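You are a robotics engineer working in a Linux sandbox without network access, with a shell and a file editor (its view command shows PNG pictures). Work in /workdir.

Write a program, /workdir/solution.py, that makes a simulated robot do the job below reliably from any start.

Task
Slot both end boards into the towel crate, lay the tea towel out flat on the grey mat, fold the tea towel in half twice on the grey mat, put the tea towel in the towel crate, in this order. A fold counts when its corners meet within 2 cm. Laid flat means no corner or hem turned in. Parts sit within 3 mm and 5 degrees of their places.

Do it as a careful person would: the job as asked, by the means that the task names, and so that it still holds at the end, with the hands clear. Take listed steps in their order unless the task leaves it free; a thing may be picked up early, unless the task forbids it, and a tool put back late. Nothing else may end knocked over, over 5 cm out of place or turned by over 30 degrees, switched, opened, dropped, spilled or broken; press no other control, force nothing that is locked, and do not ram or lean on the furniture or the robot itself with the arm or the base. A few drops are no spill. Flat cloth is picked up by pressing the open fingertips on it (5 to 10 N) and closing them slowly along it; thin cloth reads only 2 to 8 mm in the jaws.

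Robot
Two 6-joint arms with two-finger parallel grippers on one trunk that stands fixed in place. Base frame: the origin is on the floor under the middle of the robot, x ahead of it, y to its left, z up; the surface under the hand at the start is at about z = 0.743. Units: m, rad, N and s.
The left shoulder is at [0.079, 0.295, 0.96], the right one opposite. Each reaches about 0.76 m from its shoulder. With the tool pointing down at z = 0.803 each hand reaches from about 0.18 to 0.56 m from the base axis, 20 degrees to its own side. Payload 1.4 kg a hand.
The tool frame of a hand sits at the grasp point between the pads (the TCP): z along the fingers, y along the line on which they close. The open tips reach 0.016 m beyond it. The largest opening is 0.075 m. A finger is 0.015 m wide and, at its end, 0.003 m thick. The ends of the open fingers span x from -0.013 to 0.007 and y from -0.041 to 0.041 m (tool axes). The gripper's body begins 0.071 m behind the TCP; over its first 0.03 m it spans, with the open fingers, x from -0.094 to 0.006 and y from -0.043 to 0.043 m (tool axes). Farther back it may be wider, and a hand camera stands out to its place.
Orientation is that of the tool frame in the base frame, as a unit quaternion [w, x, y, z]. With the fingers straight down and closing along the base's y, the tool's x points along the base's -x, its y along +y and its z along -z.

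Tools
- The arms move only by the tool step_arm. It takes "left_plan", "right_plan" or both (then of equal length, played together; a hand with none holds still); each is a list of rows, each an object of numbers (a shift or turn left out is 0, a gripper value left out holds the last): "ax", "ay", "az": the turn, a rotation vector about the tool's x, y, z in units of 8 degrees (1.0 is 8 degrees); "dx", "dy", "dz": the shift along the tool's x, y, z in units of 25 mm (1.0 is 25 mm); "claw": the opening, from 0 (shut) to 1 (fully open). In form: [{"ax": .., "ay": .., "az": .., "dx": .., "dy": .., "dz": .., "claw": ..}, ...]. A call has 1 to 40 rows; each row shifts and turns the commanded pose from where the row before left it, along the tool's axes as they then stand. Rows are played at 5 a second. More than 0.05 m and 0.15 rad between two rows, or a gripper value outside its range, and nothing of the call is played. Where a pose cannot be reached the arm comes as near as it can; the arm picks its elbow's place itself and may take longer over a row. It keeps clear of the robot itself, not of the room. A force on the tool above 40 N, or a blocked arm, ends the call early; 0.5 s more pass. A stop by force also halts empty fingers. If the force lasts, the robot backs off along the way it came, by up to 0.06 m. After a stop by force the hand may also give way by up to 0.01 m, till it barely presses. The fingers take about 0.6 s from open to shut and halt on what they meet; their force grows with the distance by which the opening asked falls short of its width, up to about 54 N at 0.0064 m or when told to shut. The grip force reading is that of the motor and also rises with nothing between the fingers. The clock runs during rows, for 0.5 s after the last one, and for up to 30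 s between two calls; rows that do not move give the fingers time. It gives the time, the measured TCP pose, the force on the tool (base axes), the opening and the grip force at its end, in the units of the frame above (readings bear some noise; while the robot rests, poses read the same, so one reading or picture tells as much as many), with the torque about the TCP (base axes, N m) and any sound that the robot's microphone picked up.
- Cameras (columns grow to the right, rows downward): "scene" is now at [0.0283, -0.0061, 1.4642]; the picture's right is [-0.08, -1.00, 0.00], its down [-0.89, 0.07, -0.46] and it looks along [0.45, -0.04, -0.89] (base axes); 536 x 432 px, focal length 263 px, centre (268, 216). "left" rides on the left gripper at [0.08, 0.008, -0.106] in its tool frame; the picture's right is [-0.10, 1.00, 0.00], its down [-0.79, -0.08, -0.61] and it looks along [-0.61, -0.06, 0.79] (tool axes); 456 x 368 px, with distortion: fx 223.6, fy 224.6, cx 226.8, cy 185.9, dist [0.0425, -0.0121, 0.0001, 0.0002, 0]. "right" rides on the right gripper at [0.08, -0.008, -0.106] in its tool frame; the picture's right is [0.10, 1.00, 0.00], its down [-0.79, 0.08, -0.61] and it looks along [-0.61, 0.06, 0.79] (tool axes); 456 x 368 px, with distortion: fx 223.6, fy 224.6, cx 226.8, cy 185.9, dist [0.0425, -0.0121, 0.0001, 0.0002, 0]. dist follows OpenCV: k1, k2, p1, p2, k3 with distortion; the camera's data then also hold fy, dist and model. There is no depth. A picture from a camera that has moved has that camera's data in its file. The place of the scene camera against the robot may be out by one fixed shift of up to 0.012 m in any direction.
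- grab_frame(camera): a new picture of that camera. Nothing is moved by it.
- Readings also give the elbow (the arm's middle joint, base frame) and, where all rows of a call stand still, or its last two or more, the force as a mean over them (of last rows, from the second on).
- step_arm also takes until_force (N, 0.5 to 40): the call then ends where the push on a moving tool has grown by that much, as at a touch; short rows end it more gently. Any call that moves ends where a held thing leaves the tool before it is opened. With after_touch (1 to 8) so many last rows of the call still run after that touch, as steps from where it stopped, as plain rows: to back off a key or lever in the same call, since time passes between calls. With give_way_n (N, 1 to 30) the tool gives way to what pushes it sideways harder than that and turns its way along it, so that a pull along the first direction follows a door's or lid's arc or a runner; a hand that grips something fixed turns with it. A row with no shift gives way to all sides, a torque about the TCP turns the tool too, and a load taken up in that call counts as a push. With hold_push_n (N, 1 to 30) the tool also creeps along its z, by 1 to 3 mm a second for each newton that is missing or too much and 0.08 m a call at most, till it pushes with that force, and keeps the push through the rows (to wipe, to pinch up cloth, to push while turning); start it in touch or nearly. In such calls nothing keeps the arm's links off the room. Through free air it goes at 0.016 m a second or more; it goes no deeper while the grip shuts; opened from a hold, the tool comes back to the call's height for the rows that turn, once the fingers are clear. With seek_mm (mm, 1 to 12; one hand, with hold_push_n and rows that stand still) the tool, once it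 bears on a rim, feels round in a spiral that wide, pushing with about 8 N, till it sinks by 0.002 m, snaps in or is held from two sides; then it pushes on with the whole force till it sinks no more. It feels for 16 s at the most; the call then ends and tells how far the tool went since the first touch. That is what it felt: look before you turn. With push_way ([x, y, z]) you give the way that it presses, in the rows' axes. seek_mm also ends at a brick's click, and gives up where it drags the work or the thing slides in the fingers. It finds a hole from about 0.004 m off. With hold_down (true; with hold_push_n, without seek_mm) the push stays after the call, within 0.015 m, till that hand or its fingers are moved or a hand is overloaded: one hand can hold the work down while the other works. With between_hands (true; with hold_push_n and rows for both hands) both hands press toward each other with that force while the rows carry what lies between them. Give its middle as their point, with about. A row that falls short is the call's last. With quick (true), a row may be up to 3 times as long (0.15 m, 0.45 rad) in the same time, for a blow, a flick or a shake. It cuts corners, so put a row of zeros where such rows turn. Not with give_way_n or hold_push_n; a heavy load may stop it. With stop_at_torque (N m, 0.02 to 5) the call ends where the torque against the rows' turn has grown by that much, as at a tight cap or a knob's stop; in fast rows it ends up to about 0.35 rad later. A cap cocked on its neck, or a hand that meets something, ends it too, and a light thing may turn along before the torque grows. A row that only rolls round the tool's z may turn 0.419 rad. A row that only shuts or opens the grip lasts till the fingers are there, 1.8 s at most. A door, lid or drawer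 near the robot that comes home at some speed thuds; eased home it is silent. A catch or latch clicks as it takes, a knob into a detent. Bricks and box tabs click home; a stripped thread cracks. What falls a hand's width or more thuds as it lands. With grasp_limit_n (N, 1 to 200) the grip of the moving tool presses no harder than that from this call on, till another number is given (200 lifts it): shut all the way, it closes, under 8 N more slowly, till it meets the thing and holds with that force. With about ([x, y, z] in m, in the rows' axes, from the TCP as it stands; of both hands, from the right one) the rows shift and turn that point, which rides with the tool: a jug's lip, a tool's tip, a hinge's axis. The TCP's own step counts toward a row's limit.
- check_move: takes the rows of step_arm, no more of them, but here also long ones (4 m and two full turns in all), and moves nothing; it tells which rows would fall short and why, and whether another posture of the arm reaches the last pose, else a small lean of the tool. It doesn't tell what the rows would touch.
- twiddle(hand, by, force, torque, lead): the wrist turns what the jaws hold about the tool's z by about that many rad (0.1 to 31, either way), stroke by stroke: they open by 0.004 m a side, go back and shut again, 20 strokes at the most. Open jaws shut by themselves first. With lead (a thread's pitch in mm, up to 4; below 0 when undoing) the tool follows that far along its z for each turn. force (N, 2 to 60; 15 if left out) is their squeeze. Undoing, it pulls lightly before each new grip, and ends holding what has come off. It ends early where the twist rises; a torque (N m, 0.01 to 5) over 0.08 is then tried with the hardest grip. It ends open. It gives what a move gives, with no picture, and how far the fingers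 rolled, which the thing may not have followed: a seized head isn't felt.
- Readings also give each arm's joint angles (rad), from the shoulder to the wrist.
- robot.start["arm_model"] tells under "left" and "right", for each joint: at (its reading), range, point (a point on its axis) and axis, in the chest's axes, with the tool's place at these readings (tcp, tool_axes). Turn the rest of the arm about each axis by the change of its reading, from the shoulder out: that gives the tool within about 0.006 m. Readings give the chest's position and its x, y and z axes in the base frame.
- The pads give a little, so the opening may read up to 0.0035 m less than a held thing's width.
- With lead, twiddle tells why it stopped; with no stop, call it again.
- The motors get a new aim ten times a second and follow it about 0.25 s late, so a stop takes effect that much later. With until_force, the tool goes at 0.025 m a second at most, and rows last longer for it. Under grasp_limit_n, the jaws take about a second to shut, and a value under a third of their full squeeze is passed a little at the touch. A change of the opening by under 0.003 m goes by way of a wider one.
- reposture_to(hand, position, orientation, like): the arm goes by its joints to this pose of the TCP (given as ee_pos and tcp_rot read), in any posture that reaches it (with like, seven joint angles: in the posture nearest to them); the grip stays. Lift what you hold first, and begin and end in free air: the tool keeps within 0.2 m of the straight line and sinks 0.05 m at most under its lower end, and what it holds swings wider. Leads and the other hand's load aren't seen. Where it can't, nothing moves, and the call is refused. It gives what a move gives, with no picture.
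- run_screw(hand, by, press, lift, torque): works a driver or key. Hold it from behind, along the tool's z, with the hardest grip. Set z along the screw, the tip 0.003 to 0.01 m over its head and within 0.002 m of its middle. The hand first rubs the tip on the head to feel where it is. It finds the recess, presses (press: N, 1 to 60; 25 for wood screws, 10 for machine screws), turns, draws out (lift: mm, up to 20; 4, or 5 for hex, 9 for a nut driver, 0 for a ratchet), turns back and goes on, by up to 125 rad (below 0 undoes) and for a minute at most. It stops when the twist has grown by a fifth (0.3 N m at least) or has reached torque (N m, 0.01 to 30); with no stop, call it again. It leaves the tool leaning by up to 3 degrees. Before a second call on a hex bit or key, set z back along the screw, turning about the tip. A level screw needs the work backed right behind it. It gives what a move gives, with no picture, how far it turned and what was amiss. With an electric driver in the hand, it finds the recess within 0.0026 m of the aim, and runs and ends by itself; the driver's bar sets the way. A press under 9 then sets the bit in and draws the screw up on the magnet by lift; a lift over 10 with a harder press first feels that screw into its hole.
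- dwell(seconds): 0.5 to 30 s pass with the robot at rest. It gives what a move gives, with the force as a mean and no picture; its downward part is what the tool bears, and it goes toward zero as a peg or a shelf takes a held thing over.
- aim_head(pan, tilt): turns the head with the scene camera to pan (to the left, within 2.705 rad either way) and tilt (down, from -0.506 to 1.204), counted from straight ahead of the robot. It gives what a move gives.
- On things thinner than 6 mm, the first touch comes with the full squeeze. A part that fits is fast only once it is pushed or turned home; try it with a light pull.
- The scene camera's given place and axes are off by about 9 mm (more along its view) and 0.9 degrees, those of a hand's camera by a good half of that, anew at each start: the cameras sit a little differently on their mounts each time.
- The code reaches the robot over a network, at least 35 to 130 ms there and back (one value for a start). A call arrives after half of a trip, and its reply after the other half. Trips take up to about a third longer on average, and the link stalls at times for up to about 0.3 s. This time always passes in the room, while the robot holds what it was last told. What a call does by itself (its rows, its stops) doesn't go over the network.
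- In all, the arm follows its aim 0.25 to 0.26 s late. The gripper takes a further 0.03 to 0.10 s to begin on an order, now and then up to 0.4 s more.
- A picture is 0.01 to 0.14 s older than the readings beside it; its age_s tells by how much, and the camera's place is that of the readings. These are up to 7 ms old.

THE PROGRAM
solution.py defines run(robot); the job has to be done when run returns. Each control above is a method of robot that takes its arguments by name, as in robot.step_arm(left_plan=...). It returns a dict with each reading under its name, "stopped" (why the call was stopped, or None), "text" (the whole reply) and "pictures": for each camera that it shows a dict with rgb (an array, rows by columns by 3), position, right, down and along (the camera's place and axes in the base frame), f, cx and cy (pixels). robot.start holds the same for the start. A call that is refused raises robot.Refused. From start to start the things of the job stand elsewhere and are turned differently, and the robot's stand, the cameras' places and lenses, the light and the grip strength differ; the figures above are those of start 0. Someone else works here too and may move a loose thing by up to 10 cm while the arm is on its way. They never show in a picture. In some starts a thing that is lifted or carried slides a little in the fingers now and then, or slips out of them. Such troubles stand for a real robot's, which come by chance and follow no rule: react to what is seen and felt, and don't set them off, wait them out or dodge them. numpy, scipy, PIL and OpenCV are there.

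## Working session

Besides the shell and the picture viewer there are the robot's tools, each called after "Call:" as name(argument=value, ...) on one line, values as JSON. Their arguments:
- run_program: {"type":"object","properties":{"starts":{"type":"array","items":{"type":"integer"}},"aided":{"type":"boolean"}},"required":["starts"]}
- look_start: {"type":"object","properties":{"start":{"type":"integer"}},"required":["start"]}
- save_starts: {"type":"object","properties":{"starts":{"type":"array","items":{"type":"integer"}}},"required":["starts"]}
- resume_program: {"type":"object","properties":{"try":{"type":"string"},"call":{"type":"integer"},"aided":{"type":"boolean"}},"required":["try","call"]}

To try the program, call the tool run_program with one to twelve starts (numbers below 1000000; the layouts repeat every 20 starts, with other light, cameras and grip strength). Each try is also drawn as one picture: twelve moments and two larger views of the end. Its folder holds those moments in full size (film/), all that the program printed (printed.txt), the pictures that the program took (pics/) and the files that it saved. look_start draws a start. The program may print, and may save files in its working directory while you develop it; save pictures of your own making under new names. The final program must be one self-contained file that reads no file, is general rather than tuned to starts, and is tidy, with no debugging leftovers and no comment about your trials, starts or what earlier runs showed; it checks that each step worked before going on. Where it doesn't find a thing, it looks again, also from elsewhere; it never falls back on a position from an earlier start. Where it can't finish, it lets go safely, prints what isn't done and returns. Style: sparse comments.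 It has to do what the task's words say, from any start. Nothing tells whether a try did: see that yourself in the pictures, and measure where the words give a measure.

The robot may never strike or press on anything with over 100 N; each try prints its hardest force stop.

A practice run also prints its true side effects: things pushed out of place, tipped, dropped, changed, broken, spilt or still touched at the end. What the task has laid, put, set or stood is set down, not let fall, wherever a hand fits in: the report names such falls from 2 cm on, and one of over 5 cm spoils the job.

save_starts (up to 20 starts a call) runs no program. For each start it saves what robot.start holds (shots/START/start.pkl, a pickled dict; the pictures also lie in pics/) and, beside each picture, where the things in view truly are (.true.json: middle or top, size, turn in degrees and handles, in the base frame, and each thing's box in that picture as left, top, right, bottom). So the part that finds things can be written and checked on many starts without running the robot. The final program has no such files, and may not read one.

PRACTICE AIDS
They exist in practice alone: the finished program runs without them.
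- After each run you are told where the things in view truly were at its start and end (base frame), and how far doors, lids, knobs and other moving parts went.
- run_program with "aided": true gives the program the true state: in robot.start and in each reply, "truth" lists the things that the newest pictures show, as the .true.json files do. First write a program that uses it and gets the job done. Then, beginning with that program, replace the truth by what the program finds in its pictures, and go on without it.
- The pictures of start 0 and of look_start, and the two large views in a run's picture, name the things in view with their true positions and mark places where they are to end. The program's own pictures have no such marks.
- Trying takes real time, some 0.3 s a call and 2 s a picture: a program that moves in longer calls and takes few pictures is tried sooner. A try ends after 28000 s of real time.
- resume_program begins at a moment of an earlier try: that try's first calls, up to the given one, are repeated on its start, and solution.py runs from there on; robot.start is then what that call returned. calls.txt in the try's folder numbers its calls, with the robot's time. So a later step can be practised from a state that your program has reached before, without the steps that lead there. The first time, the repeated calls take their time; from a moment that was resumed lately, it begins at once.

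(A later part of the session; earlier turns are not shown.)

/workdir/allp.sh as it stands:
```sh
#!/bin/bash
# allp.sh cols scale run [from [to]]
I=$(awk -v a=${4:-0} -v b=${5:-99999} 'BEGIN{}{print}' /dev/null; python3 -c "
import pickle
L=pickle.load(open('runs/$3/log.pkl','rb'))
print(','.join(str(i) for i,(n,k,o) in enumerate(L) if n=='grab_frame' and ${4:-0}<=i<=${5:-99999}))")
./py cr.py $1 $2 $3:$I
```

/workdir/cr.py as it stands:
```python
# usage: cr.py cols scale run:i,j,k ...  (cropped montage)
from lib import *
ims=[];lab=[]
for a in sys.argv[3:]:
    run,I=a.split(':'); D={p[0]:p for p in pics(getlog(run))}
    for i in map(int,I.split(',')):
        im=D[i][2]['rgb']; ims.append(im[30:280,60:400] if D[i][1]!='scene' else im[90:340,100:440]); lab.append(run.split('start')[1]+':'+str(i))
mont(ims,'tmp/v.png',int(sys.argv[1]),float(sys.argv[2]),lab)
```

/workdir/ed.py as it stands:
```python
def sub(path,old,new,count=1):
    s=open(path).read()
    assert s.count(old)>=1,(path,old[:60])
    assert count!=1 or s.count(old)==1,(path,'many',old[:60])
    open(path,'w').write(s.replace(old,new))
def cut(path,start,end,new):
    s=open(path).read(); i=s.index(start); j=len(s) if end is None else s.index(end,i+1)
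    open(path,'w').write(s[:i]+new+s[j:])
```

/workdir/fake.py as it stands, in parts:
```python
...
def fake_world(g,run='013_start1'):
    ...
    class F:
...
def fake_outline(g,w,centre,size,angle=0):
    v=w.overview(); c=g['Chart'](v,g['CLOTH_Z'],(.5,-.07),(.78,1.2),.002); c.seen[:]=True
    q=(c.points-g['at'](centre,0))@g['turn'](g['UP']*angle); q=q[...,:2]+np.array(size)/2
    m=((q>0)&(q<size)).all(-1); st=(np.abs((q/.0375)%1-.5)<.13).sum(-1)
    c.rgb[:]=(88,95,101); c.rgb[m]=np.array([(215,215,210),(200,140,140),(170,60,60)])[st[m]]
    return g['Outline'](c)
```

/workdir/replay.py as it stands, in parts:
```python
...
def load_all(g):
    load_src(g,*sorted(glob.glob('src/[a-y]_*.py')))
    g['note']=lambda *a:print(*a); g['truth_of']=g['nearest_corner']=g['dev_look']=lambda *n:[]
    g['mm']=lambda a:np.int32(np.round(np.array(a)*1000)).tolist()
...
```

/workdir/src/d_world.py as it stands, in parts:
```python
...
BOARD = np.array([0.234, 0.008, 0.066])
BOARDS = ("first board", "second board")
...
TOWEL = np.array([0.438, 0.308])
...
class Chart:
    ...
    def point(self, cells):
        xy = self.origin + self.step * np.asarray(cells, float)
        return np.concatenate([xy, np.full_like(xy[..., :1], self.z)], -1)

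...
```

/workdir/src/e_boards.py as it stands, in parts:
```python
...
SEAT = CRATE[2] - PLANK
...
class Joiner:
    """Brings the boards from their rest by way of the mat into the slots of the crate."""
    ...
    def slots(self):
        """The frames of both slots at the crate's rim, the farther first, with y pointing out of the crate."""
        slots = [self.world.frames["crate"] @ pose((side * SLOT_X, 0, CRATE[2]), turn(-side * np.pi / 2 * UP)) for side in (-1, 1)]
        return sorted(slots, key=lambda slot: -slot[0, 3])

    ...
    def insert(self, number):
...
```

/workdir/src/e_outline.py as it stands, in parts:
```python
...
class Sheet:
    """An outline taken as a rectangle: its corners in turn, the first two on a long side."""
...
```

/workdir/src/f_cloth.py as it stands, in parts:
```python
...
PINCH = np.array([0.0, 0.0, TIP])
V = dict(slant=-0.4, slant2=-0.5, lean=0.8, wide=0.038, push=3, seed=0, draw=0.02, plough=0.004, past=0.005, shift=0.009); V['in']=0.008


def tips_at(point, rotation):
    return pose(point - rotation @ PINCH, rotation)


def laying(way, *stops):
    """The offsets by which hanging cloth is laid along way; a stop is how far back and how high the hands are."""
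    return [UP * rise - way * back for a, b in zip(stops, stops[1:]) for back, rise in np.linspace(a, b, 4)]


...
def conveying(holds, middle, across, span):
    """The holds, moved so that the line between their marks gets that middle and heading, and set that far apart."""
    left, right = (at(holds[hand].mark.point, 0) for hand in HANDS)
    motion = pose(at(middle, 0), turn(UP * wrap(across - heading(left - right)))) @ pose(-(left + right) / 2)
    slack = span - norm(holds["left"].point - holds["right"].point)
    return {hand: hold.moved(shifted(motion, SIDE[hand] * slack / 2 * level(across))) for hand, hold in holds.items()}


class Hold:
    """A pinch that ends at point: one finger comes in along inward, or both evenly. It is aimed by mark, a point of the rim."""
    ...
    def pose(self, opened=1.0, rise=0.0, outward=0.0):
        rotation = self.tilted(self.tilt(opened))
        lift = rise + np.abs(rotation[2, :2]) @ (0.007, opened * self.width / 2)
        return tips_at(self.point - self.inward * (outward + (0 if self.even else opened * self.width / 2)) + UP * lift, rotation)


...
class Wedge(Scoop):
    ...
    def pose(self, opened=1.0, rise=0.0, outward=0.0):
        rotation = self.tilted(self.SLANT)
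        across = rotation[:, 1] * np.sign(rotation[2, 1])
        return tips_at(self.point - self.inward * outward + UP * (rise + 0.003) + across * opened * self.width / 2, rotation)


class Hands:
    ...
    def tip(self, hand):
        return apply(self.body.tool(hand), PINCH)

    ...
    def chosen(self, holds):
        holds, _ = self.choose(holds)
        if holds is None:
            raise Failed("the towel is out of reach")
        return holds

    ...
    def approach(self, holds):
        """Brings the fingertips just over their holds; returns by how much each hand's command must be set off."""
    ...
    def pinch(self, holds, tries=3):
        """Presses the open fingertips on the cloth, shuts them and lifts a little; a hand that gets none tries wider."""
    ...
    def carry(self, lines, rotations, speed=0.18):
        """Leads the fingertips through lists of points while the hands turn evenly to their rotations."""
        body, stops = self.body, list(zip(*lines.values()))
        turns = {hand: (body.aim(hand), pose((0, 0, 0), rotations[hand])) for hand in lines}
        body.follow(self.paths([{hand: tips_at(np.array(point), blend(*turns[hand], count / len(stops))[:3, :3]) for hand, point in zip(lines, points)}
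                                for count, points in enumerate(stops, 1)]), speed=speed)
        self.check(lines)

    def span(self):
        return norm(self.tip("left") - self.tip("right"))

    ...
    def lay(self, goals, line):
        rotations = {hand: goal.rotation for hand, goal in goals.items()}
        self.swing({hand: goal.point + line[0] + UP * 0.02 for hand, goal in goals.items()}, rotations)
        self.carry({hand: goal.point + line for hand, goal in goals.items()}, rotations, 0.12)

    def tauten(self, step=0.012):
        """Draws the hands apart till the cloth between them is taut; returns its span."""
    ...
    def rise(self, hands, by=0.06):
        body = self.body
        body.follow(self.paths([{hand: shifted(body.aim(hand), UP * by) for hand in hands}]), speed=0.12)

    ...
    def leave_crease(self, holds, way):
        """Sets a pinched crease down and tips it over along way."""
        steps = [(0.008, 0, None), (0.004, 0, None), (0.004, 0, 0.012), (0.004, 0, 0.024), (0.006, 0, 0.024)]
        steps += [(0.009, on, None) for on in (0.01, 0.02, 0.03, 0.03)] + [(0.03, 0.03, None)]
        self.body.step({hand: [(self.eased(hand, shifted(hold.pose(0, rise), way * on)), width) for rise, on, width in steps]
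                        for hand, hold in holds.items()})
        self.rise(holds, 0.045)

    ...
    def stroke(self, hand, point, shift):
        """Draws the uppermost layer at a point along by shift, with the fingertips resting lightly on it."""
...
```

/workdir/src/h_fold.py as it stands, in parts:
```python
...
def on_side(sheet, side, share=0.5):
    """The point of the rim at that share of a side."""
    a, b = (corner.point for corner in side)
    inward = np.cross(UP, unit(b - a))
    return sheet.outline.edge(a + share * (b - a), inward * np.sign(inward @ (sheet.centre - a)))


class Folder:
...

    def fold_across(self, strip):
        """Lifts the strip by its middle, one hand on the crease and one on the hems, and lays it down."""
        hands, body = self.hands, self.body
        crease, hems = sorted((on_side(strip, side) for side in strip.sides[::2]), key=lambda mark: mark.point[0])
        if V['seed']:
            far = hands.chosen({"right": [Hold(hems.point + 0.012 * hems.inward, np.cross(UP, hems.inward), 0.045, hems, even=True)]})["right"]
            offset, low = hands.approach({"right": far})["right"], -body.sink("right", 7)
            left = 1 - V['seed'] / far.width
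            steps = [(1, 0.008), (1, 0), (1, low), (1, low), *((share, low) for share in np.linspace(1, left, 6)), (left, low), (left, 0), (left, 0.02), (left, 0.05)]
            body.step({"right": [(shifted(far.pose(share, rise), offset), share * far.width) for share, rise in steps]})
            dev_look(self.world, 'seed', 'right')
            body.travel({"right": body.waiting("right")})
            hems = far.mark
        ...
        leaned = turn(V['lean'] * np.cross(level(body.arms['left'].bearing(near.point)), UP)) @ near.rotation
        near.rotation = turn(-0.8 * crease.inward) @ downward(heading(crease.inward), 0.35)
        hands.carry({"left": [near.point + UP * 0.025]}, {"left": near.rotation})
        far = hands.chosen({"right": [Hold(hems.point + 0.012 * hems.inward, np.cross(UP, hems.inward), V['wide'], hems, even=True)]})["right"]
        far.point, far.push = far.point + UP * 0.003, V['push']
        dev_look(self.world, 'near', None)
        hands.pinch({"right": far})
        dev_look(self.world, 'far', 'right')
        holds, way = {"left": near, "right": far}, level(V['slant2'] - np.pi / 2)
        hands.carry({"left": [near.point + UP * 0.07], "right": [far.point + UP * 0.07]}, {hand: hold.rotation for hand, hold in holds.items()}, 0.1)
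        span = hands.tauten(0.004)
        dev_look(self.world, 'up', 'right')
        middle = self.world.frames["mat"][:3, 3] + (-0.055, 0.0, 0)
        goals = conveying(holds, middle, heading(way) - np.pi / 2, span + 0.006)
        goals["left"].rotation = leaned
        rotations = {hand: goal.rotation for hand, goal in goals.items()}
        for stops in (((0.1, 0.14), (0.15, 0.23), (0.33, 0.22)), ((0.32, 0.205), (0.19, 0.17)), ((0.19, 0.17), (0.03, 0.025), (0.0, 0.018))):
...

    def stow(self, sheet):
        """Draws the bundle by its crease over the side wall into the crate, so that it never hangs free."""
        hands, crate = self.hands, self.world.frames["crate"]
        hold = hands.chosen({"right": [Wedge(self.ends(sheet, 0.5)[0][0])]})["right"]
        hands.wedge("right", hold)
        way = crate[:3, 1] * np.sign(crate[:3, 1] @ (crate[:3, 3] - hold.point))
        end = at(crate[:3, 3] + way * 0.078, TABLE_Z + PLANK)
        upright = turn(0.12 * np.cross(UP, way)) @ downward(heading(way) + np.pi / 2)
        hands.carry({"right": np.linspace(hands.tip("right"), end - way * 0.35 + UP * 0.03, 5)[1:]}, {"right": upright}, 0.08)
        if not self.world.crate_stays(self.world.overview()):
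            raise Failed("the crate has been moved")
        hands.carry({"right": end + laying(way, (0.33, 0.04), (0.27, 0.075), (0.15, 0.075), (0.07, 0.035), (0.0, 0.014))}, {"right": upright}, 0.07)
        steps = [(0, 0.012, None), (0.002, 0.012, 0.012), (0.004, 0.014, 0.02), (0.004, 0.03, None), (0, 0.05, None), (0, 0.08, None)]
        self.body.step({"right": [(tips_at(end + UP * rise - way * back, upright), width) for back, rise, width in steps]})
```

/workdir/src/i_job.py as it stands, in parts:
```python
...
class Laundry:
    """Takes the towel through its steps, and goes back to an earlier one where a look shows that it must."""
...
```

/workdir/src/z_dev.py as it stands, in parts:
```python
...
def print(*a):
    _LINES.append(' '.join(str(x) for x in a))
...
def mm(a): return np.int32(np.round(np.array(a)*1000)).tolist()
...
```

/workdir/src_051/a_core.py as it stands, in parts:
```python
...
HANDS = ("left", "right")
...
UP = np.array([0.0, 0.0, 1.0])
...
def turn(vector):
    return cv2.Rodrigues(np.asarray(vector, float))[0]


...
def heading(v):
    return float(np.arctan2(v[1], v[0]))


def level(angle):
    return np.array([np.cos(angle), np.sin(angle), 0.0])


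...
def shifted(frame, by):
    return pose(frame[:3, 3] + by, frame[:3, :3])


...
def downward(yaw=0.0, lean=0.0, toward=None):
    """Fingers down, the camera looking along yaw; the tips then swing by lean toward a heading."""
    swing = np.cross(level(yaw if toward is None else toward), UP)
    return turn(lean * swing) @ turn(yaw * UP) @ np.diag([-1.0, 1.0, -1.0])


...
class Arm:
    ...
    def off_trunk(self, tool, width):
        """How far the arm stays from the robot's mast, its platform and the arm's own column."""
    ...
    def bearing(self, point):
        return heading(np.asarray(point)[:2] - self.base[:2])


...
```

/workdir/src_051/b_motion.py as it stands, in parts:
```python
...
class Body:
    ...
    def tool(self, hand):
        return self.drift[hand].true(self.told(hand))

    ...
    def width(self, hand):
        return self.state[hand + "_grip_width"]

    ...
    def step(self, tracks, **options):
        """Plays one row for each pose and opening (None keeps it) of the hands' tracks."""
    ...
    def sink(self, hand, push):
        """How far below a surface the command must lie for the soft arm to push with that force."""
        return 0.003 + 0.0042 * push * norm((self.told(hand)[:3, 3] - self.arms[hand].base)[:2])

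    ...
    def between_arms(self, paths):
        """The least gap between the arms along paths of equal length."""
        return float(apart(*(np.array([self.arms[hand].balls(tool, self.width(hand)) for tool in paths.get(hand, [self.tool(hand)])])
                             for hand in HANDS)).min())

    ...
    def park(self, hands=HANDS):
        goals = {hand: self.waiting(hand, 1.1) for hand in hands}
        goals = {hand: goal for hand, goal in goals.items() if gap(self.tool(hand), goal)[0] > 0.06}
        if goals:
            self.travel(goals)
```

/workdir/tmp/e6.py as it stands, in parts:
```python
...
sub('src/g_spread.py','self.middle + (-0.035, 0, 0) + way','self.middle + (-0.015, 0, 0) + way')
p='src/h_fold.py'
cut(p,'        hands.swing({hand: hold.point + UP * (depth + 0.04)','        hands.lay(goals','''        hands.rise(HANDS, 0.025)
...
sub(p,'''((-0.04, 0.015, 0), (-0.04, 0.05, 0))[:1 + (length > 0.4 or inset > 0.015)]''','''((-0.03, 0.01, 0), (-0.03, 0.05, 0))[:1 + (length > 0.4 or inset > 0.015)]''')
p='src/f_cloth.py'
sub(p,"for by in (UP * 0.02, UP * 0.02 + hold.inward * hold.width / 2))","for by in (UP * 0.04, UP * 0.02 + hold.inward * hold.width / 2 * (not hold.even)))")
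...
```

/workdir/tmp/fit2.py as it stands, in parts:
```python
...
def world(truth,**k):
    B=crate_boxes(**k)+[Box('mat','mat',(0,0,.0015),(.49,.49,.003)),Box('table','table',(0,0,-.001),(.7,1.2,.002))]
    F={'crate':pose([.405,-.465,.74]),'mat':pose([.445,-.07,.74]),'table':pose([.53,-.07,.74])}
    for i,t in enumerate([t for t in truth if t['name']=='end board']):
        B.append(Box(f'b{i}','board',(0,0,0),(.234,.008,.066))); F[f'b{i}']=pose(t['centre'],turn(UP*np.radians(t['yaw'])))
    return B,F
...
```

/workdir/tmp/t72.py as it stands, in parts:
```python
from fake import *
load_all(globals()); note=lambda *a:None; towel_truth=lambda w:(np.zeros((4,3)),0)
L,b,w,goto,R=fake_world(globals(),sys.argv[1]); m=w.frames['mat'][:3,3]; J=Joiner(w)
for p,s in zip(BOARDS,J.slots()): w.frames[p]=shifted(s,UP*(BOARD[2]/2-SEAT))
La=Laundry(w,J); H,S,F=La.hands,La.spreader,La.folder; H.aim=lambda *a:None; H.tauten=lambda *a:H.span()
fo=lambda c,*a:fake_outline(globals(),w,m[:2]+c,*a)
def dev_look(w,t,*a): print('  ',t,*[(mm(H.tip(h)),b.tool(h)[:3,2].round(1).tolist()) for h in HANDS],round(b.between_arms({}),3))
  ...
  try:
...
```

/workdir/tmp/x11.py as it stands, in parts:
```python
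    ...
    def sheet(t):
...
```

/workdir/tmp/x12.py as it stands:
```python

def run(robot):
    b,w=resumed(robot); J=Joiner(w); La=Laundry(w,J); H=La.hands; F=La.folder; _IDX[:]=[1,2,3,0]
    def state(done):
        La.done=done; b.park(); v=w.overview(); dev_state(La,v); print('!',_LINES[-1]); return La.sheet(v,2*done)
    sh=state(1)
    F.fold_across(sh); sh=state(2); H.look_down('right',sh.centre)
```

View /workdir/tmp/v.png

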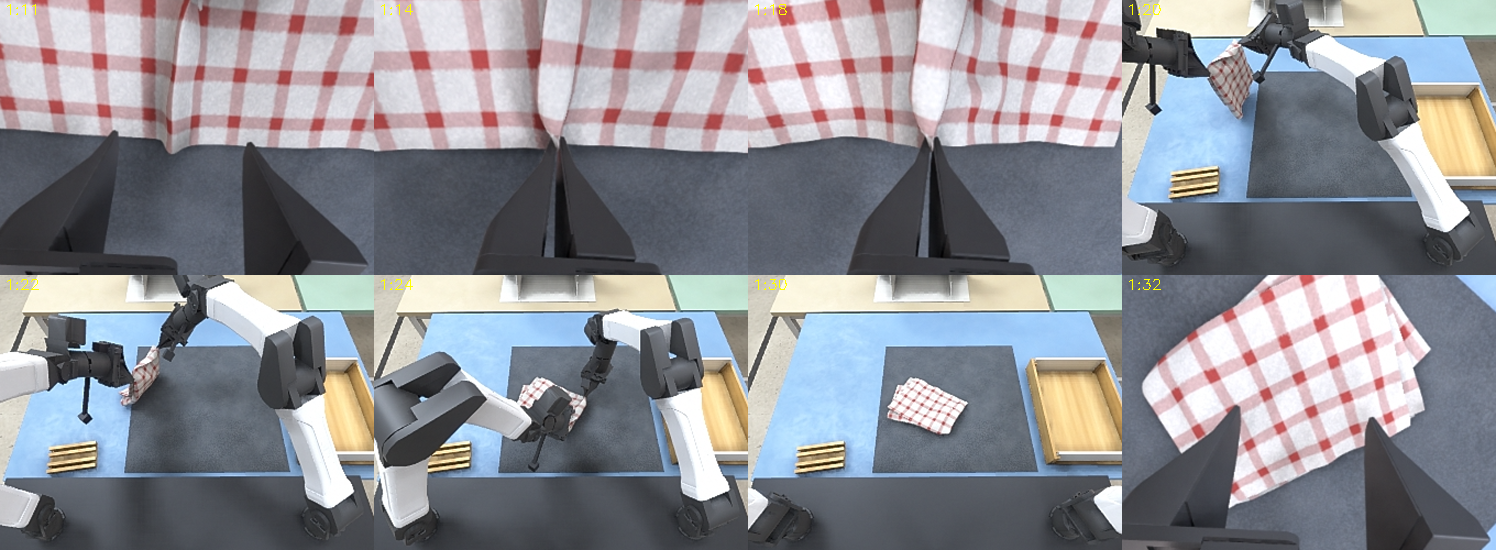

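```bash
cd /workdir && cat > tmp/e.py <<'E'
from ed import *
cut('src/h_fold.py','''        if V['seed']:''','''        holds, way = {"left": near''','''        hands.stroke("right", crease.point + 0.05 * crease.inward, -V['bare'] * crease.inward)
        dev_look(self.world, 'bared', None)
        far = hands.chosen({"right": [Hold(hems.point + V['band'] * hems.inward, np.cross(UP, hems.inward), V['wide'], hems, even=True)]})["right"]
        offset, low = hands.approach({"right": far})["right"], -body.sink("right", 9)

        def play(*steps):
            body.step({"right": [(shifted(far.pose(share, rise), offset + on * hems.inward), share * far.width) for share, rise, on in steps]})
            dev_look(self.world, 'far %.4f %s' % (body.width('right'), mm((hands.tip('right') - far.mark.point) @ np.array([hems.inward, UP]).T)), 'right')

        play(*((1, rise, 0) for rise in (0.008, 0, low / 2, low, low)))
        play(*((share, low, 0) for share in np.linspace(1, 0.2, 9)))
        play((0.2, 0, 0), (0.2, 0.005, 0), (0.45, 0.008, 0), (0.45, 0.008, 0.008), (0.45, 0.008, 0.016), (0.45, 0.001, 0.014), (0.45, 0.001, 0.014), (0.2, 0.001, 0.014), (0, 0.001, 0.014), (0, 0.02, 0.014))
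        far.point = far.point + 0.014 * hems.inward
        hands.carry({"right": [far.point + UP * 0.02]}, {"right": turn(0.9 * crease.inward) @ downward(heading(crease.inward), -0.25)})
        near = hands.chosen({"left": [Hold(crease.point + V['in'] * crease.inward, np.cross(UP, crease.inward), V['wide'], crease, even=True)]})["left"]
        hands.pinch({"left": near})
        leaned = near.rotation = turn(V['lean'] * np.cross(level(body.arms['left'].bearing(near.point)), UP)) @ near.rotation
''')
sub('src/f_cloth.py',"wide=0.038, push=3, seed=0, draw=0.02,","wide=0.054, bare=0.012, band=0.003,")
E
python3 -c "import sys;sys.path.insert(0,'.');exec(open('tmp/e.py').read())"; ./py tmp/t72.py 040_start12 -0.4 | cut -c1-150; ./mkres tmp/x12.py 055_start1:18
```

```text
{'slant': -0.4, 'slant2': -0.5, 'lean': 0.8, 'wide': 0.054, 'bare': 0.012, 'band': 0.003, 'plough': 0.004, 'past': 0.005, 'shift': 0.009, 'in': 0.008}
   bared ([191, 558, 954], [0.0, -0.0, -1.0]) ([380, -23, 800], [0.1, 0.0, -1.0]) 0.4
   far 0.0540 [3, -22] ([191, 558, 954], [0.0, -0.0, -1.0]) ([487, -68, 723], [0.1, -0.0, -1.0]) 0.497
   far 0.0108 [3, -22] ([191, 558, 954], [0.0, -0.0, -1.0]) ([487, -68, 723], [0.1, -0.0, -1.0]) 0.497
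   far 0.0020 [17, 19] ([191, 558, 954], [0.0, -0.0, -1.0]) ([475, -63, 764], [0.1, -0.0, -1.0]) 0.485
   up ([356, -13, 813], [0.6, -0.6, -0.5]) ([475, -63, 813], [-0.0, 0.0, -1.0]) 0.028
   lay ([504, 253, 963], [0.6, -0.5, -0.6]) ([622, 189, 963], [0.7, 0.5, -0.4]) 0.045
   lay ([437, 131, 913], [0.6, -0.6, -0.5]) ([555, 66, 913], [0.4, 0.3, -0.9]) 0.035
  arms close follow carry fold_across -0.0
   lay ([345, -36, 761], [0.6, -0.5, -0.6]) ([464, -101, 761], [0.1, -0.0, -1.0]) 0.006
  arms close follow fold_across <module> -0.0
  arms close follow fold_across <module> -0.0
  arms close follow fold_across <module> -0.001
  arms close follow fold_across <module> -0.001
```

Call:
resume_program(try="055_start1", call=275, aided=true)

```text
start 1: the program ran to its end; ended at 606 s after 40 calls; force stops 0; side effects: none; picture: runs/066_start1/film.png
truly, at the start (base frame, m): end board middle [0.223, 0.329, 0.778], turned -82.0 degrees; end board middle [0.273, 0.336, 0.778], turned -82.0 degrees; tea towel middle [0.498, 0.309, 0.759], its own corners [[0.451, 0.386, 0.741], [0.403, 0.274, 0.741], [0.595, 0.3, 0.741], [0.554, 0.376, 0.741]], 24% lying open; grey mat top [0.445, -0.07, 0.743], turned -90.0 degrees; towel crate top [0.405, -0.465, 0.748], turned -90.0 degrees; board rest middle [0.248, 0.332, 0.75], turned -82.0 degrees
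truly, at the end (base frame, m): end board middle [0.234, -0.469, 0.781], turned 90.0 degrees; end board middle [0.564, -0.473, 0.781], turned -90.0 degrees; tea towel middle [0.411, 0.024, 0.753], its own corners [[0.471, 0.112, 0.748], [0.536, 0.077, 0.744], [0.513, 0.087, 0.744], [0.42, 0.158, 0.744]], 28% lying open; grey mat top [0.445, -0.07, 0.743], turned -90.0 degrees; board rest middle [0.247, 0.332, 0.75], turned -82.0 degrees
! [2 533s] STATE 1 0.52 [438, 444, 156, 163] lt,rt,rb-lb [[10, 5], [-419, 17], [-423, 9]] gaps [11, 9, 434]
! [38 602s] STATE 2 0.27 [194, 218, 139, 175] lt,rt,rb-lb [[-10, 73], [-9, 48], [25, -64]] gaps [74, 117, 141]
wall 156 cpu 3
```

```bash
cd /workdir && cat runs/066_start1/out.txt | cut -c1-200 | grep -v '^!'; ./allp.sh 4 1.2 066_start1 8
```

```text
[2 533s] STATE 1 0.52 [438, 444, 156, 163] lt,rt,rb-lb [[10, 5], [-419, 17], [-423, 9]] gaps [11, 9, 434]
[7 542s] stroke right [357, -14] [-11, 5] [-10, 7, 0] 26 [3.5, 1.1, 1.8]
[8 544s] bared [[525, 130, 761], [535, 136, 763], [366, -250, 745], [357, -252, 744]] 0.51
[13 549s] far 0.0531 [4, -2] [[525, 130, 761], [535, 136, 763], [366, -250, 745], [357, -252, 744]] 0.51
[15 554s] far 0.0113 [4, -1] [[530, 134, 759], [543, 118, 744], [396, -238, 744], [358, -251, 744]] 0.5
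[17 566s] far 0.0029 [22, 9] [[529, 134, 760], [543, 116, 744], [396, -237, 744], [358, -251, 744]] 0.5
[22 579s] pinch {'left': ([312, 7], 65, 0.054, 0.0, 'c2:244', 0.0026)}
[25 582s] taut 0.0145 0.1173
[26 582s] up [[495, 115, 760], [505, 95, 744], [385, -201, 744], [348, -220, 744]] 0.4
[28 587s] lay [[544, 248, 760], [596, 233, 772], [587, 196, 764], [511, 219, 741]] 0.09
[30 589s] lay [[515, 214, 750], [552, 185, 744], [546, 153, 744], [464, 176, 748]] 0.14
[32 592s] lay [[479, 130, 748], [543, 87, 744], [517, 97, 744], [427, 173, 744]] 0.27
[38 602s] STATE 2 0.27 [194, 218, 139, 175] lt,rt,rb-lb [[-10, 73], [-9, 48], [25, -64]] gaps [74, 117, 141]
```

View /workdir/tmp/v.png

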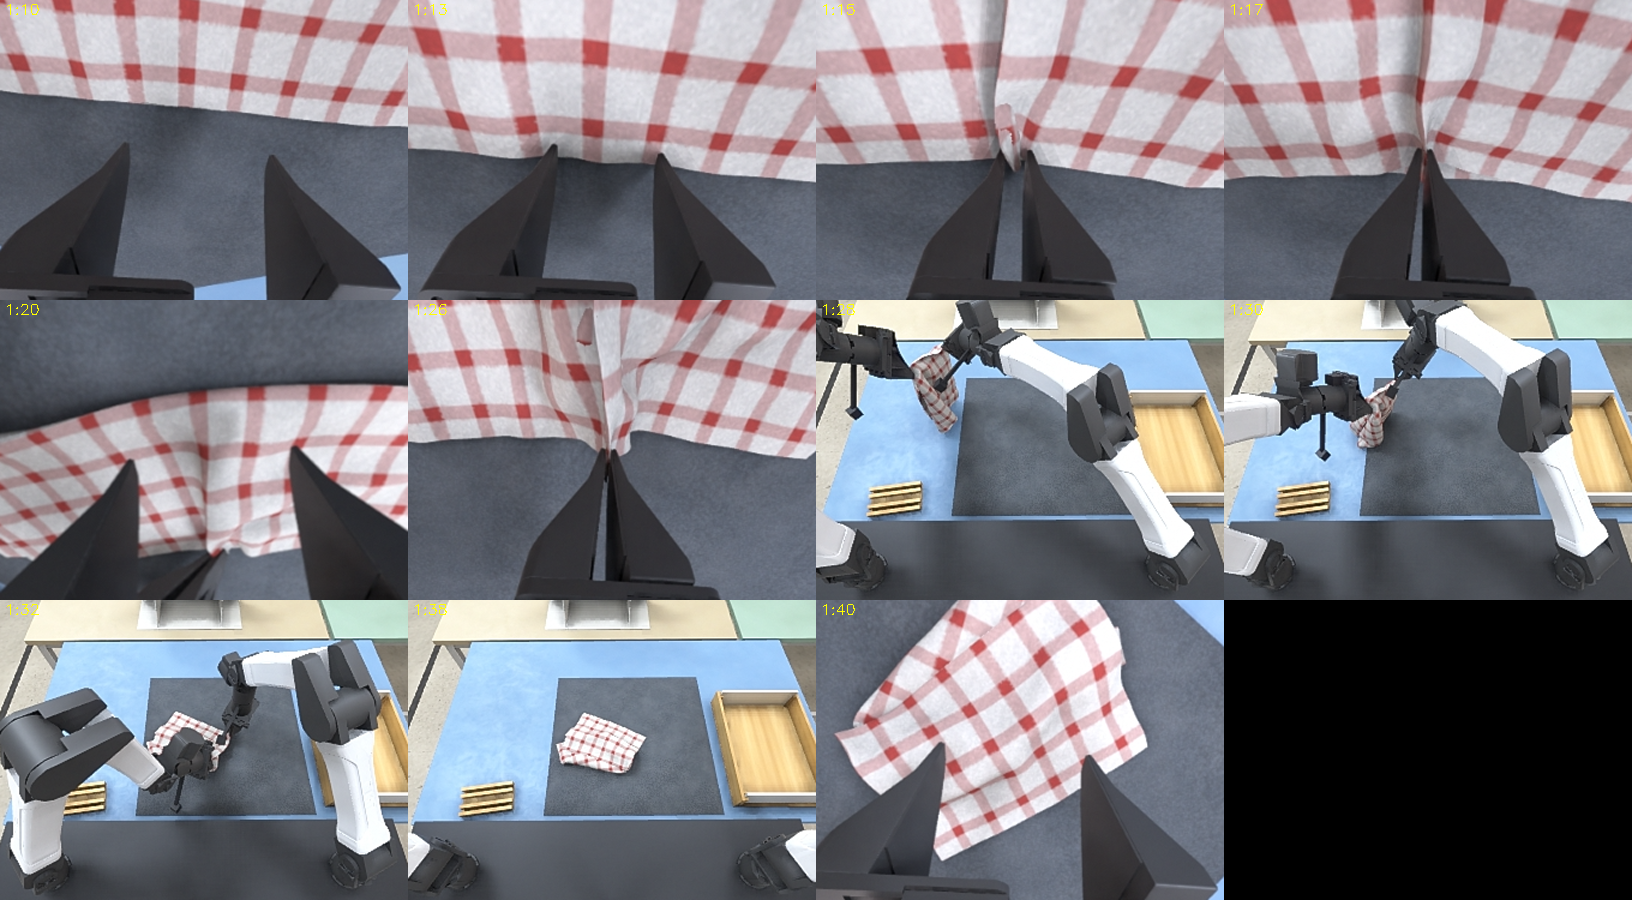

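```bash
cd /workdir && cp -r src src_066 && cat > tmp/e.py <<'E'
from ed import *
cut('src/h_fold.py','''    def fold_across(self, strip):''','''    def stow(self''','''    def halve(self, holds, middle, way, hang):
        """Lifts the towel by the line between the hands, so that its halves hang together, and lays it down along way."""
        hands = self.hands
        hands.rise(HANDS, 0.025)
        goals = conveying(holds, self.world.frames["mat"][:3, 3] + middle, heading(way) - np.pi / 2, hands.tauten(0.005) + 0.006)
        dev_look(self.world, 'taut', V.get('cam'))
        hands.rise(HANDS, hang - 0.05)
        dev_look(self.world, 'up', V.get('cam') and 'scene')
        line = laying(way, (hang + V['skim'] + 0.01, hang + 0.006), (hang + V['skim'], hang - 0.01), (hang - 0.025, hang - 0.045), (0.03, 0.025), (0.0, 0.018))
        hands.lay(goals, line)
        dev_look(self.world, 'laid', V.get('cam') and 'scene')
        hands.leave_crease(goals, way)

    def fold_one(self, sheet):
        marks = sorted((on_side(sheet, side) for side in sheet.sides[::2]), key=lambda mark: mark.point[0])
        holds = self.hands.chosen({hand: [Hold(mark.point + 0.012 * mark.inward + V['shift'] * sheet.axes[0], np.cross(UP, mark.inward), 0.048, mark, even=True)]
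                                   for hand, mark in zip(HANDS, marks)})
        self.hands.pinch(holds)
        self.halve(holds, V['mid1'], level(V['way1']), TOWEL[0] / 2)

    def fold_two(self, sheet):
        marks = sorted((on_side(sheet, side) for side in sheet.sides[::2]), key=lambda mark: -mark.point[0])
        holds = self.hands.chosen({hand: [Hold(mark.point + depth * mark.inward, np.cross(UP, mark.inward), 0.048, mark, even=True)]
                                   for hand, mark, depth in zip(HANDS, marks, (V['band'], V['in']))})
        self.hands.pinch(holds)
        dev_look(self.world, 'pinched', 'left')
        self.halve(holds, V['mid2'], level(V['way2']), TOWEL[1] / 2)

''')
cut('src/f_cloth.py','V = dict(','\n\n\ndef tips_at',"V = dict(slant=0.35, band=0.004, plough=0.004, past=0.005, shift=0.0, skim=0.08, way1=-2.55, mid1=(-0.115, -0.03, 0), way2=-1.0, mid2=(0.0, -0.02, 0)); V['in'] = 0.008")
E
python3 -c "import sys;sys.path.insert(0,'.');exec(open('tmp/e.py').read())"
cat > tmp/t72.py <<'E'
from fake import *
load_all(globals()); note=lambda *a:None; towel_truth=lambda w:(np.zeros((4,3)),0); nearest_corner=lambda *a:''
L,b,w,goto,R=fake_world(globals(),sys.argv[1]); m=w.frames['mat'][:3,3]; J=Joiner(w)
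for p,s in zip(BOARDS,J.slots()): w.frames[p]=shifted(s,UP*(BOARD[2]/2-SEAT))
La=Laundry(w,J); H,S,F=La.hands,La.spreader,La.folder; H.aim=lambda *a:None; H.tauten=lambda *a:H.span()
fo=lambda c,*a:fake_outline(globals(),w,m[:2]+c,*a)
def dev_look(w,t,*a): print('  ',t,*[(mm(H.tip(h)),b.tool(h)[:3,2].round(1).tolist(),round(np.degrees(heading(-b.tool(h)[:3,0]))),mm(b.off_trunk(h,b.tool(h)))) for h in HANDS],round(b.between_arms({}),3))
print(m)
for a in sys.argv[2:]:
  V.update(eval('dict(%s)'%a)); print(a)
  try:
    b.park(); F.fold_one(Sheet(fo((0,.01),(.308,.438)))); a=V['way1']; b.park(); F.fold_two(Sheet(fo(-.09*level(a)[:2]+V['mid1'][:2],(.219,.308),a)))
  except Failed as e: print('FAILED',e)
E
./py tmp/t72.py 040_start12 '' 'way2=3.14,mid2=(-.1,0,0)' | cut -c1-170;  ./py tmp/t72.py 018_start1 '' | cut -c1-170; cat tmp/x11.py
```

```text
[ 0.4635 -0.0705  0.74  ]

FAILED the towel is out of reach
way2=3.14,mid2=(-.1,0,0)
FAILED the towel is out of reach
[ 0.4471 -0.0616  0.74  ]

FAILED the towel is out of reach

def run(robot):
    b,w=resumed(robot); H=Hands(w); F=Folder(H)
    def sheet(t):
        b.park(); sh=Sheet(H.outline()); c=towel_truth(w)[0]; u=unit(sh.corners[1].point-sh.corners[0].point); v=np.cross(UP,u); m=c.mean(0)-sh.centre
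        print('!',SPY.n,t,'%.2f'%sh.share,mm(sh.lengths.T.ravel()),mm((c-c.mean(0))@np.array([u*np.sign(u@m),v*np.sign(v@m),UP]).T),'spread',mm(max(norm(p-q) for p in c for q in c))); return sh
    sh=sheet('start')
    F.fold(sh); sh=sheet('FOLD1')
    F.fold_again(sh); sh=sheet('FOLD2')
    c=towel_truth(w)[0]; o=c.mean(0); u=unit(sh.corners[1].point-sh.corners[0].point); v=np.cross(UP,u); m=o-sh.centre; u=u*np.sign(u@m); v=v*np.sign(v@m)
    corner=min(sh.corners,key=lambda k:norm(k.point-o))
    hold=H.chosen({'left':[Hold(corner.point-u*.055-v*.05,v,.05,corner,even=True)]})['left']
    off=H.approach({'left':hold})['left']
    def show(t):
        b.look('left'); print('!',t,mm((H.tip('left')-hold.point)@np.array([u,v,UP]).T),np.round(b.force('left'),1).tolist(),mm((towel_truth(w)[0]-o)@np.array([u,v,UP]).T))
    show('above')
    low=.006-b.sink('left',2)
    b.step({'left':[(shifted(hold.pose(1,r),off),None) for r in (.012,.006,low,low)]}); show('down')
    for k in range(1,5):
        b.step({'left':[(shifted(hold.pose(1,low),off+u*.008*(k-s)),None) for s in (.5,0)]}); show(k*8)
    H.rise(['left'],.05); show('up')
    sh=sheet('STROKED')
    F.stow(sh); w.peek('right'); sheet('STOWED')
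```

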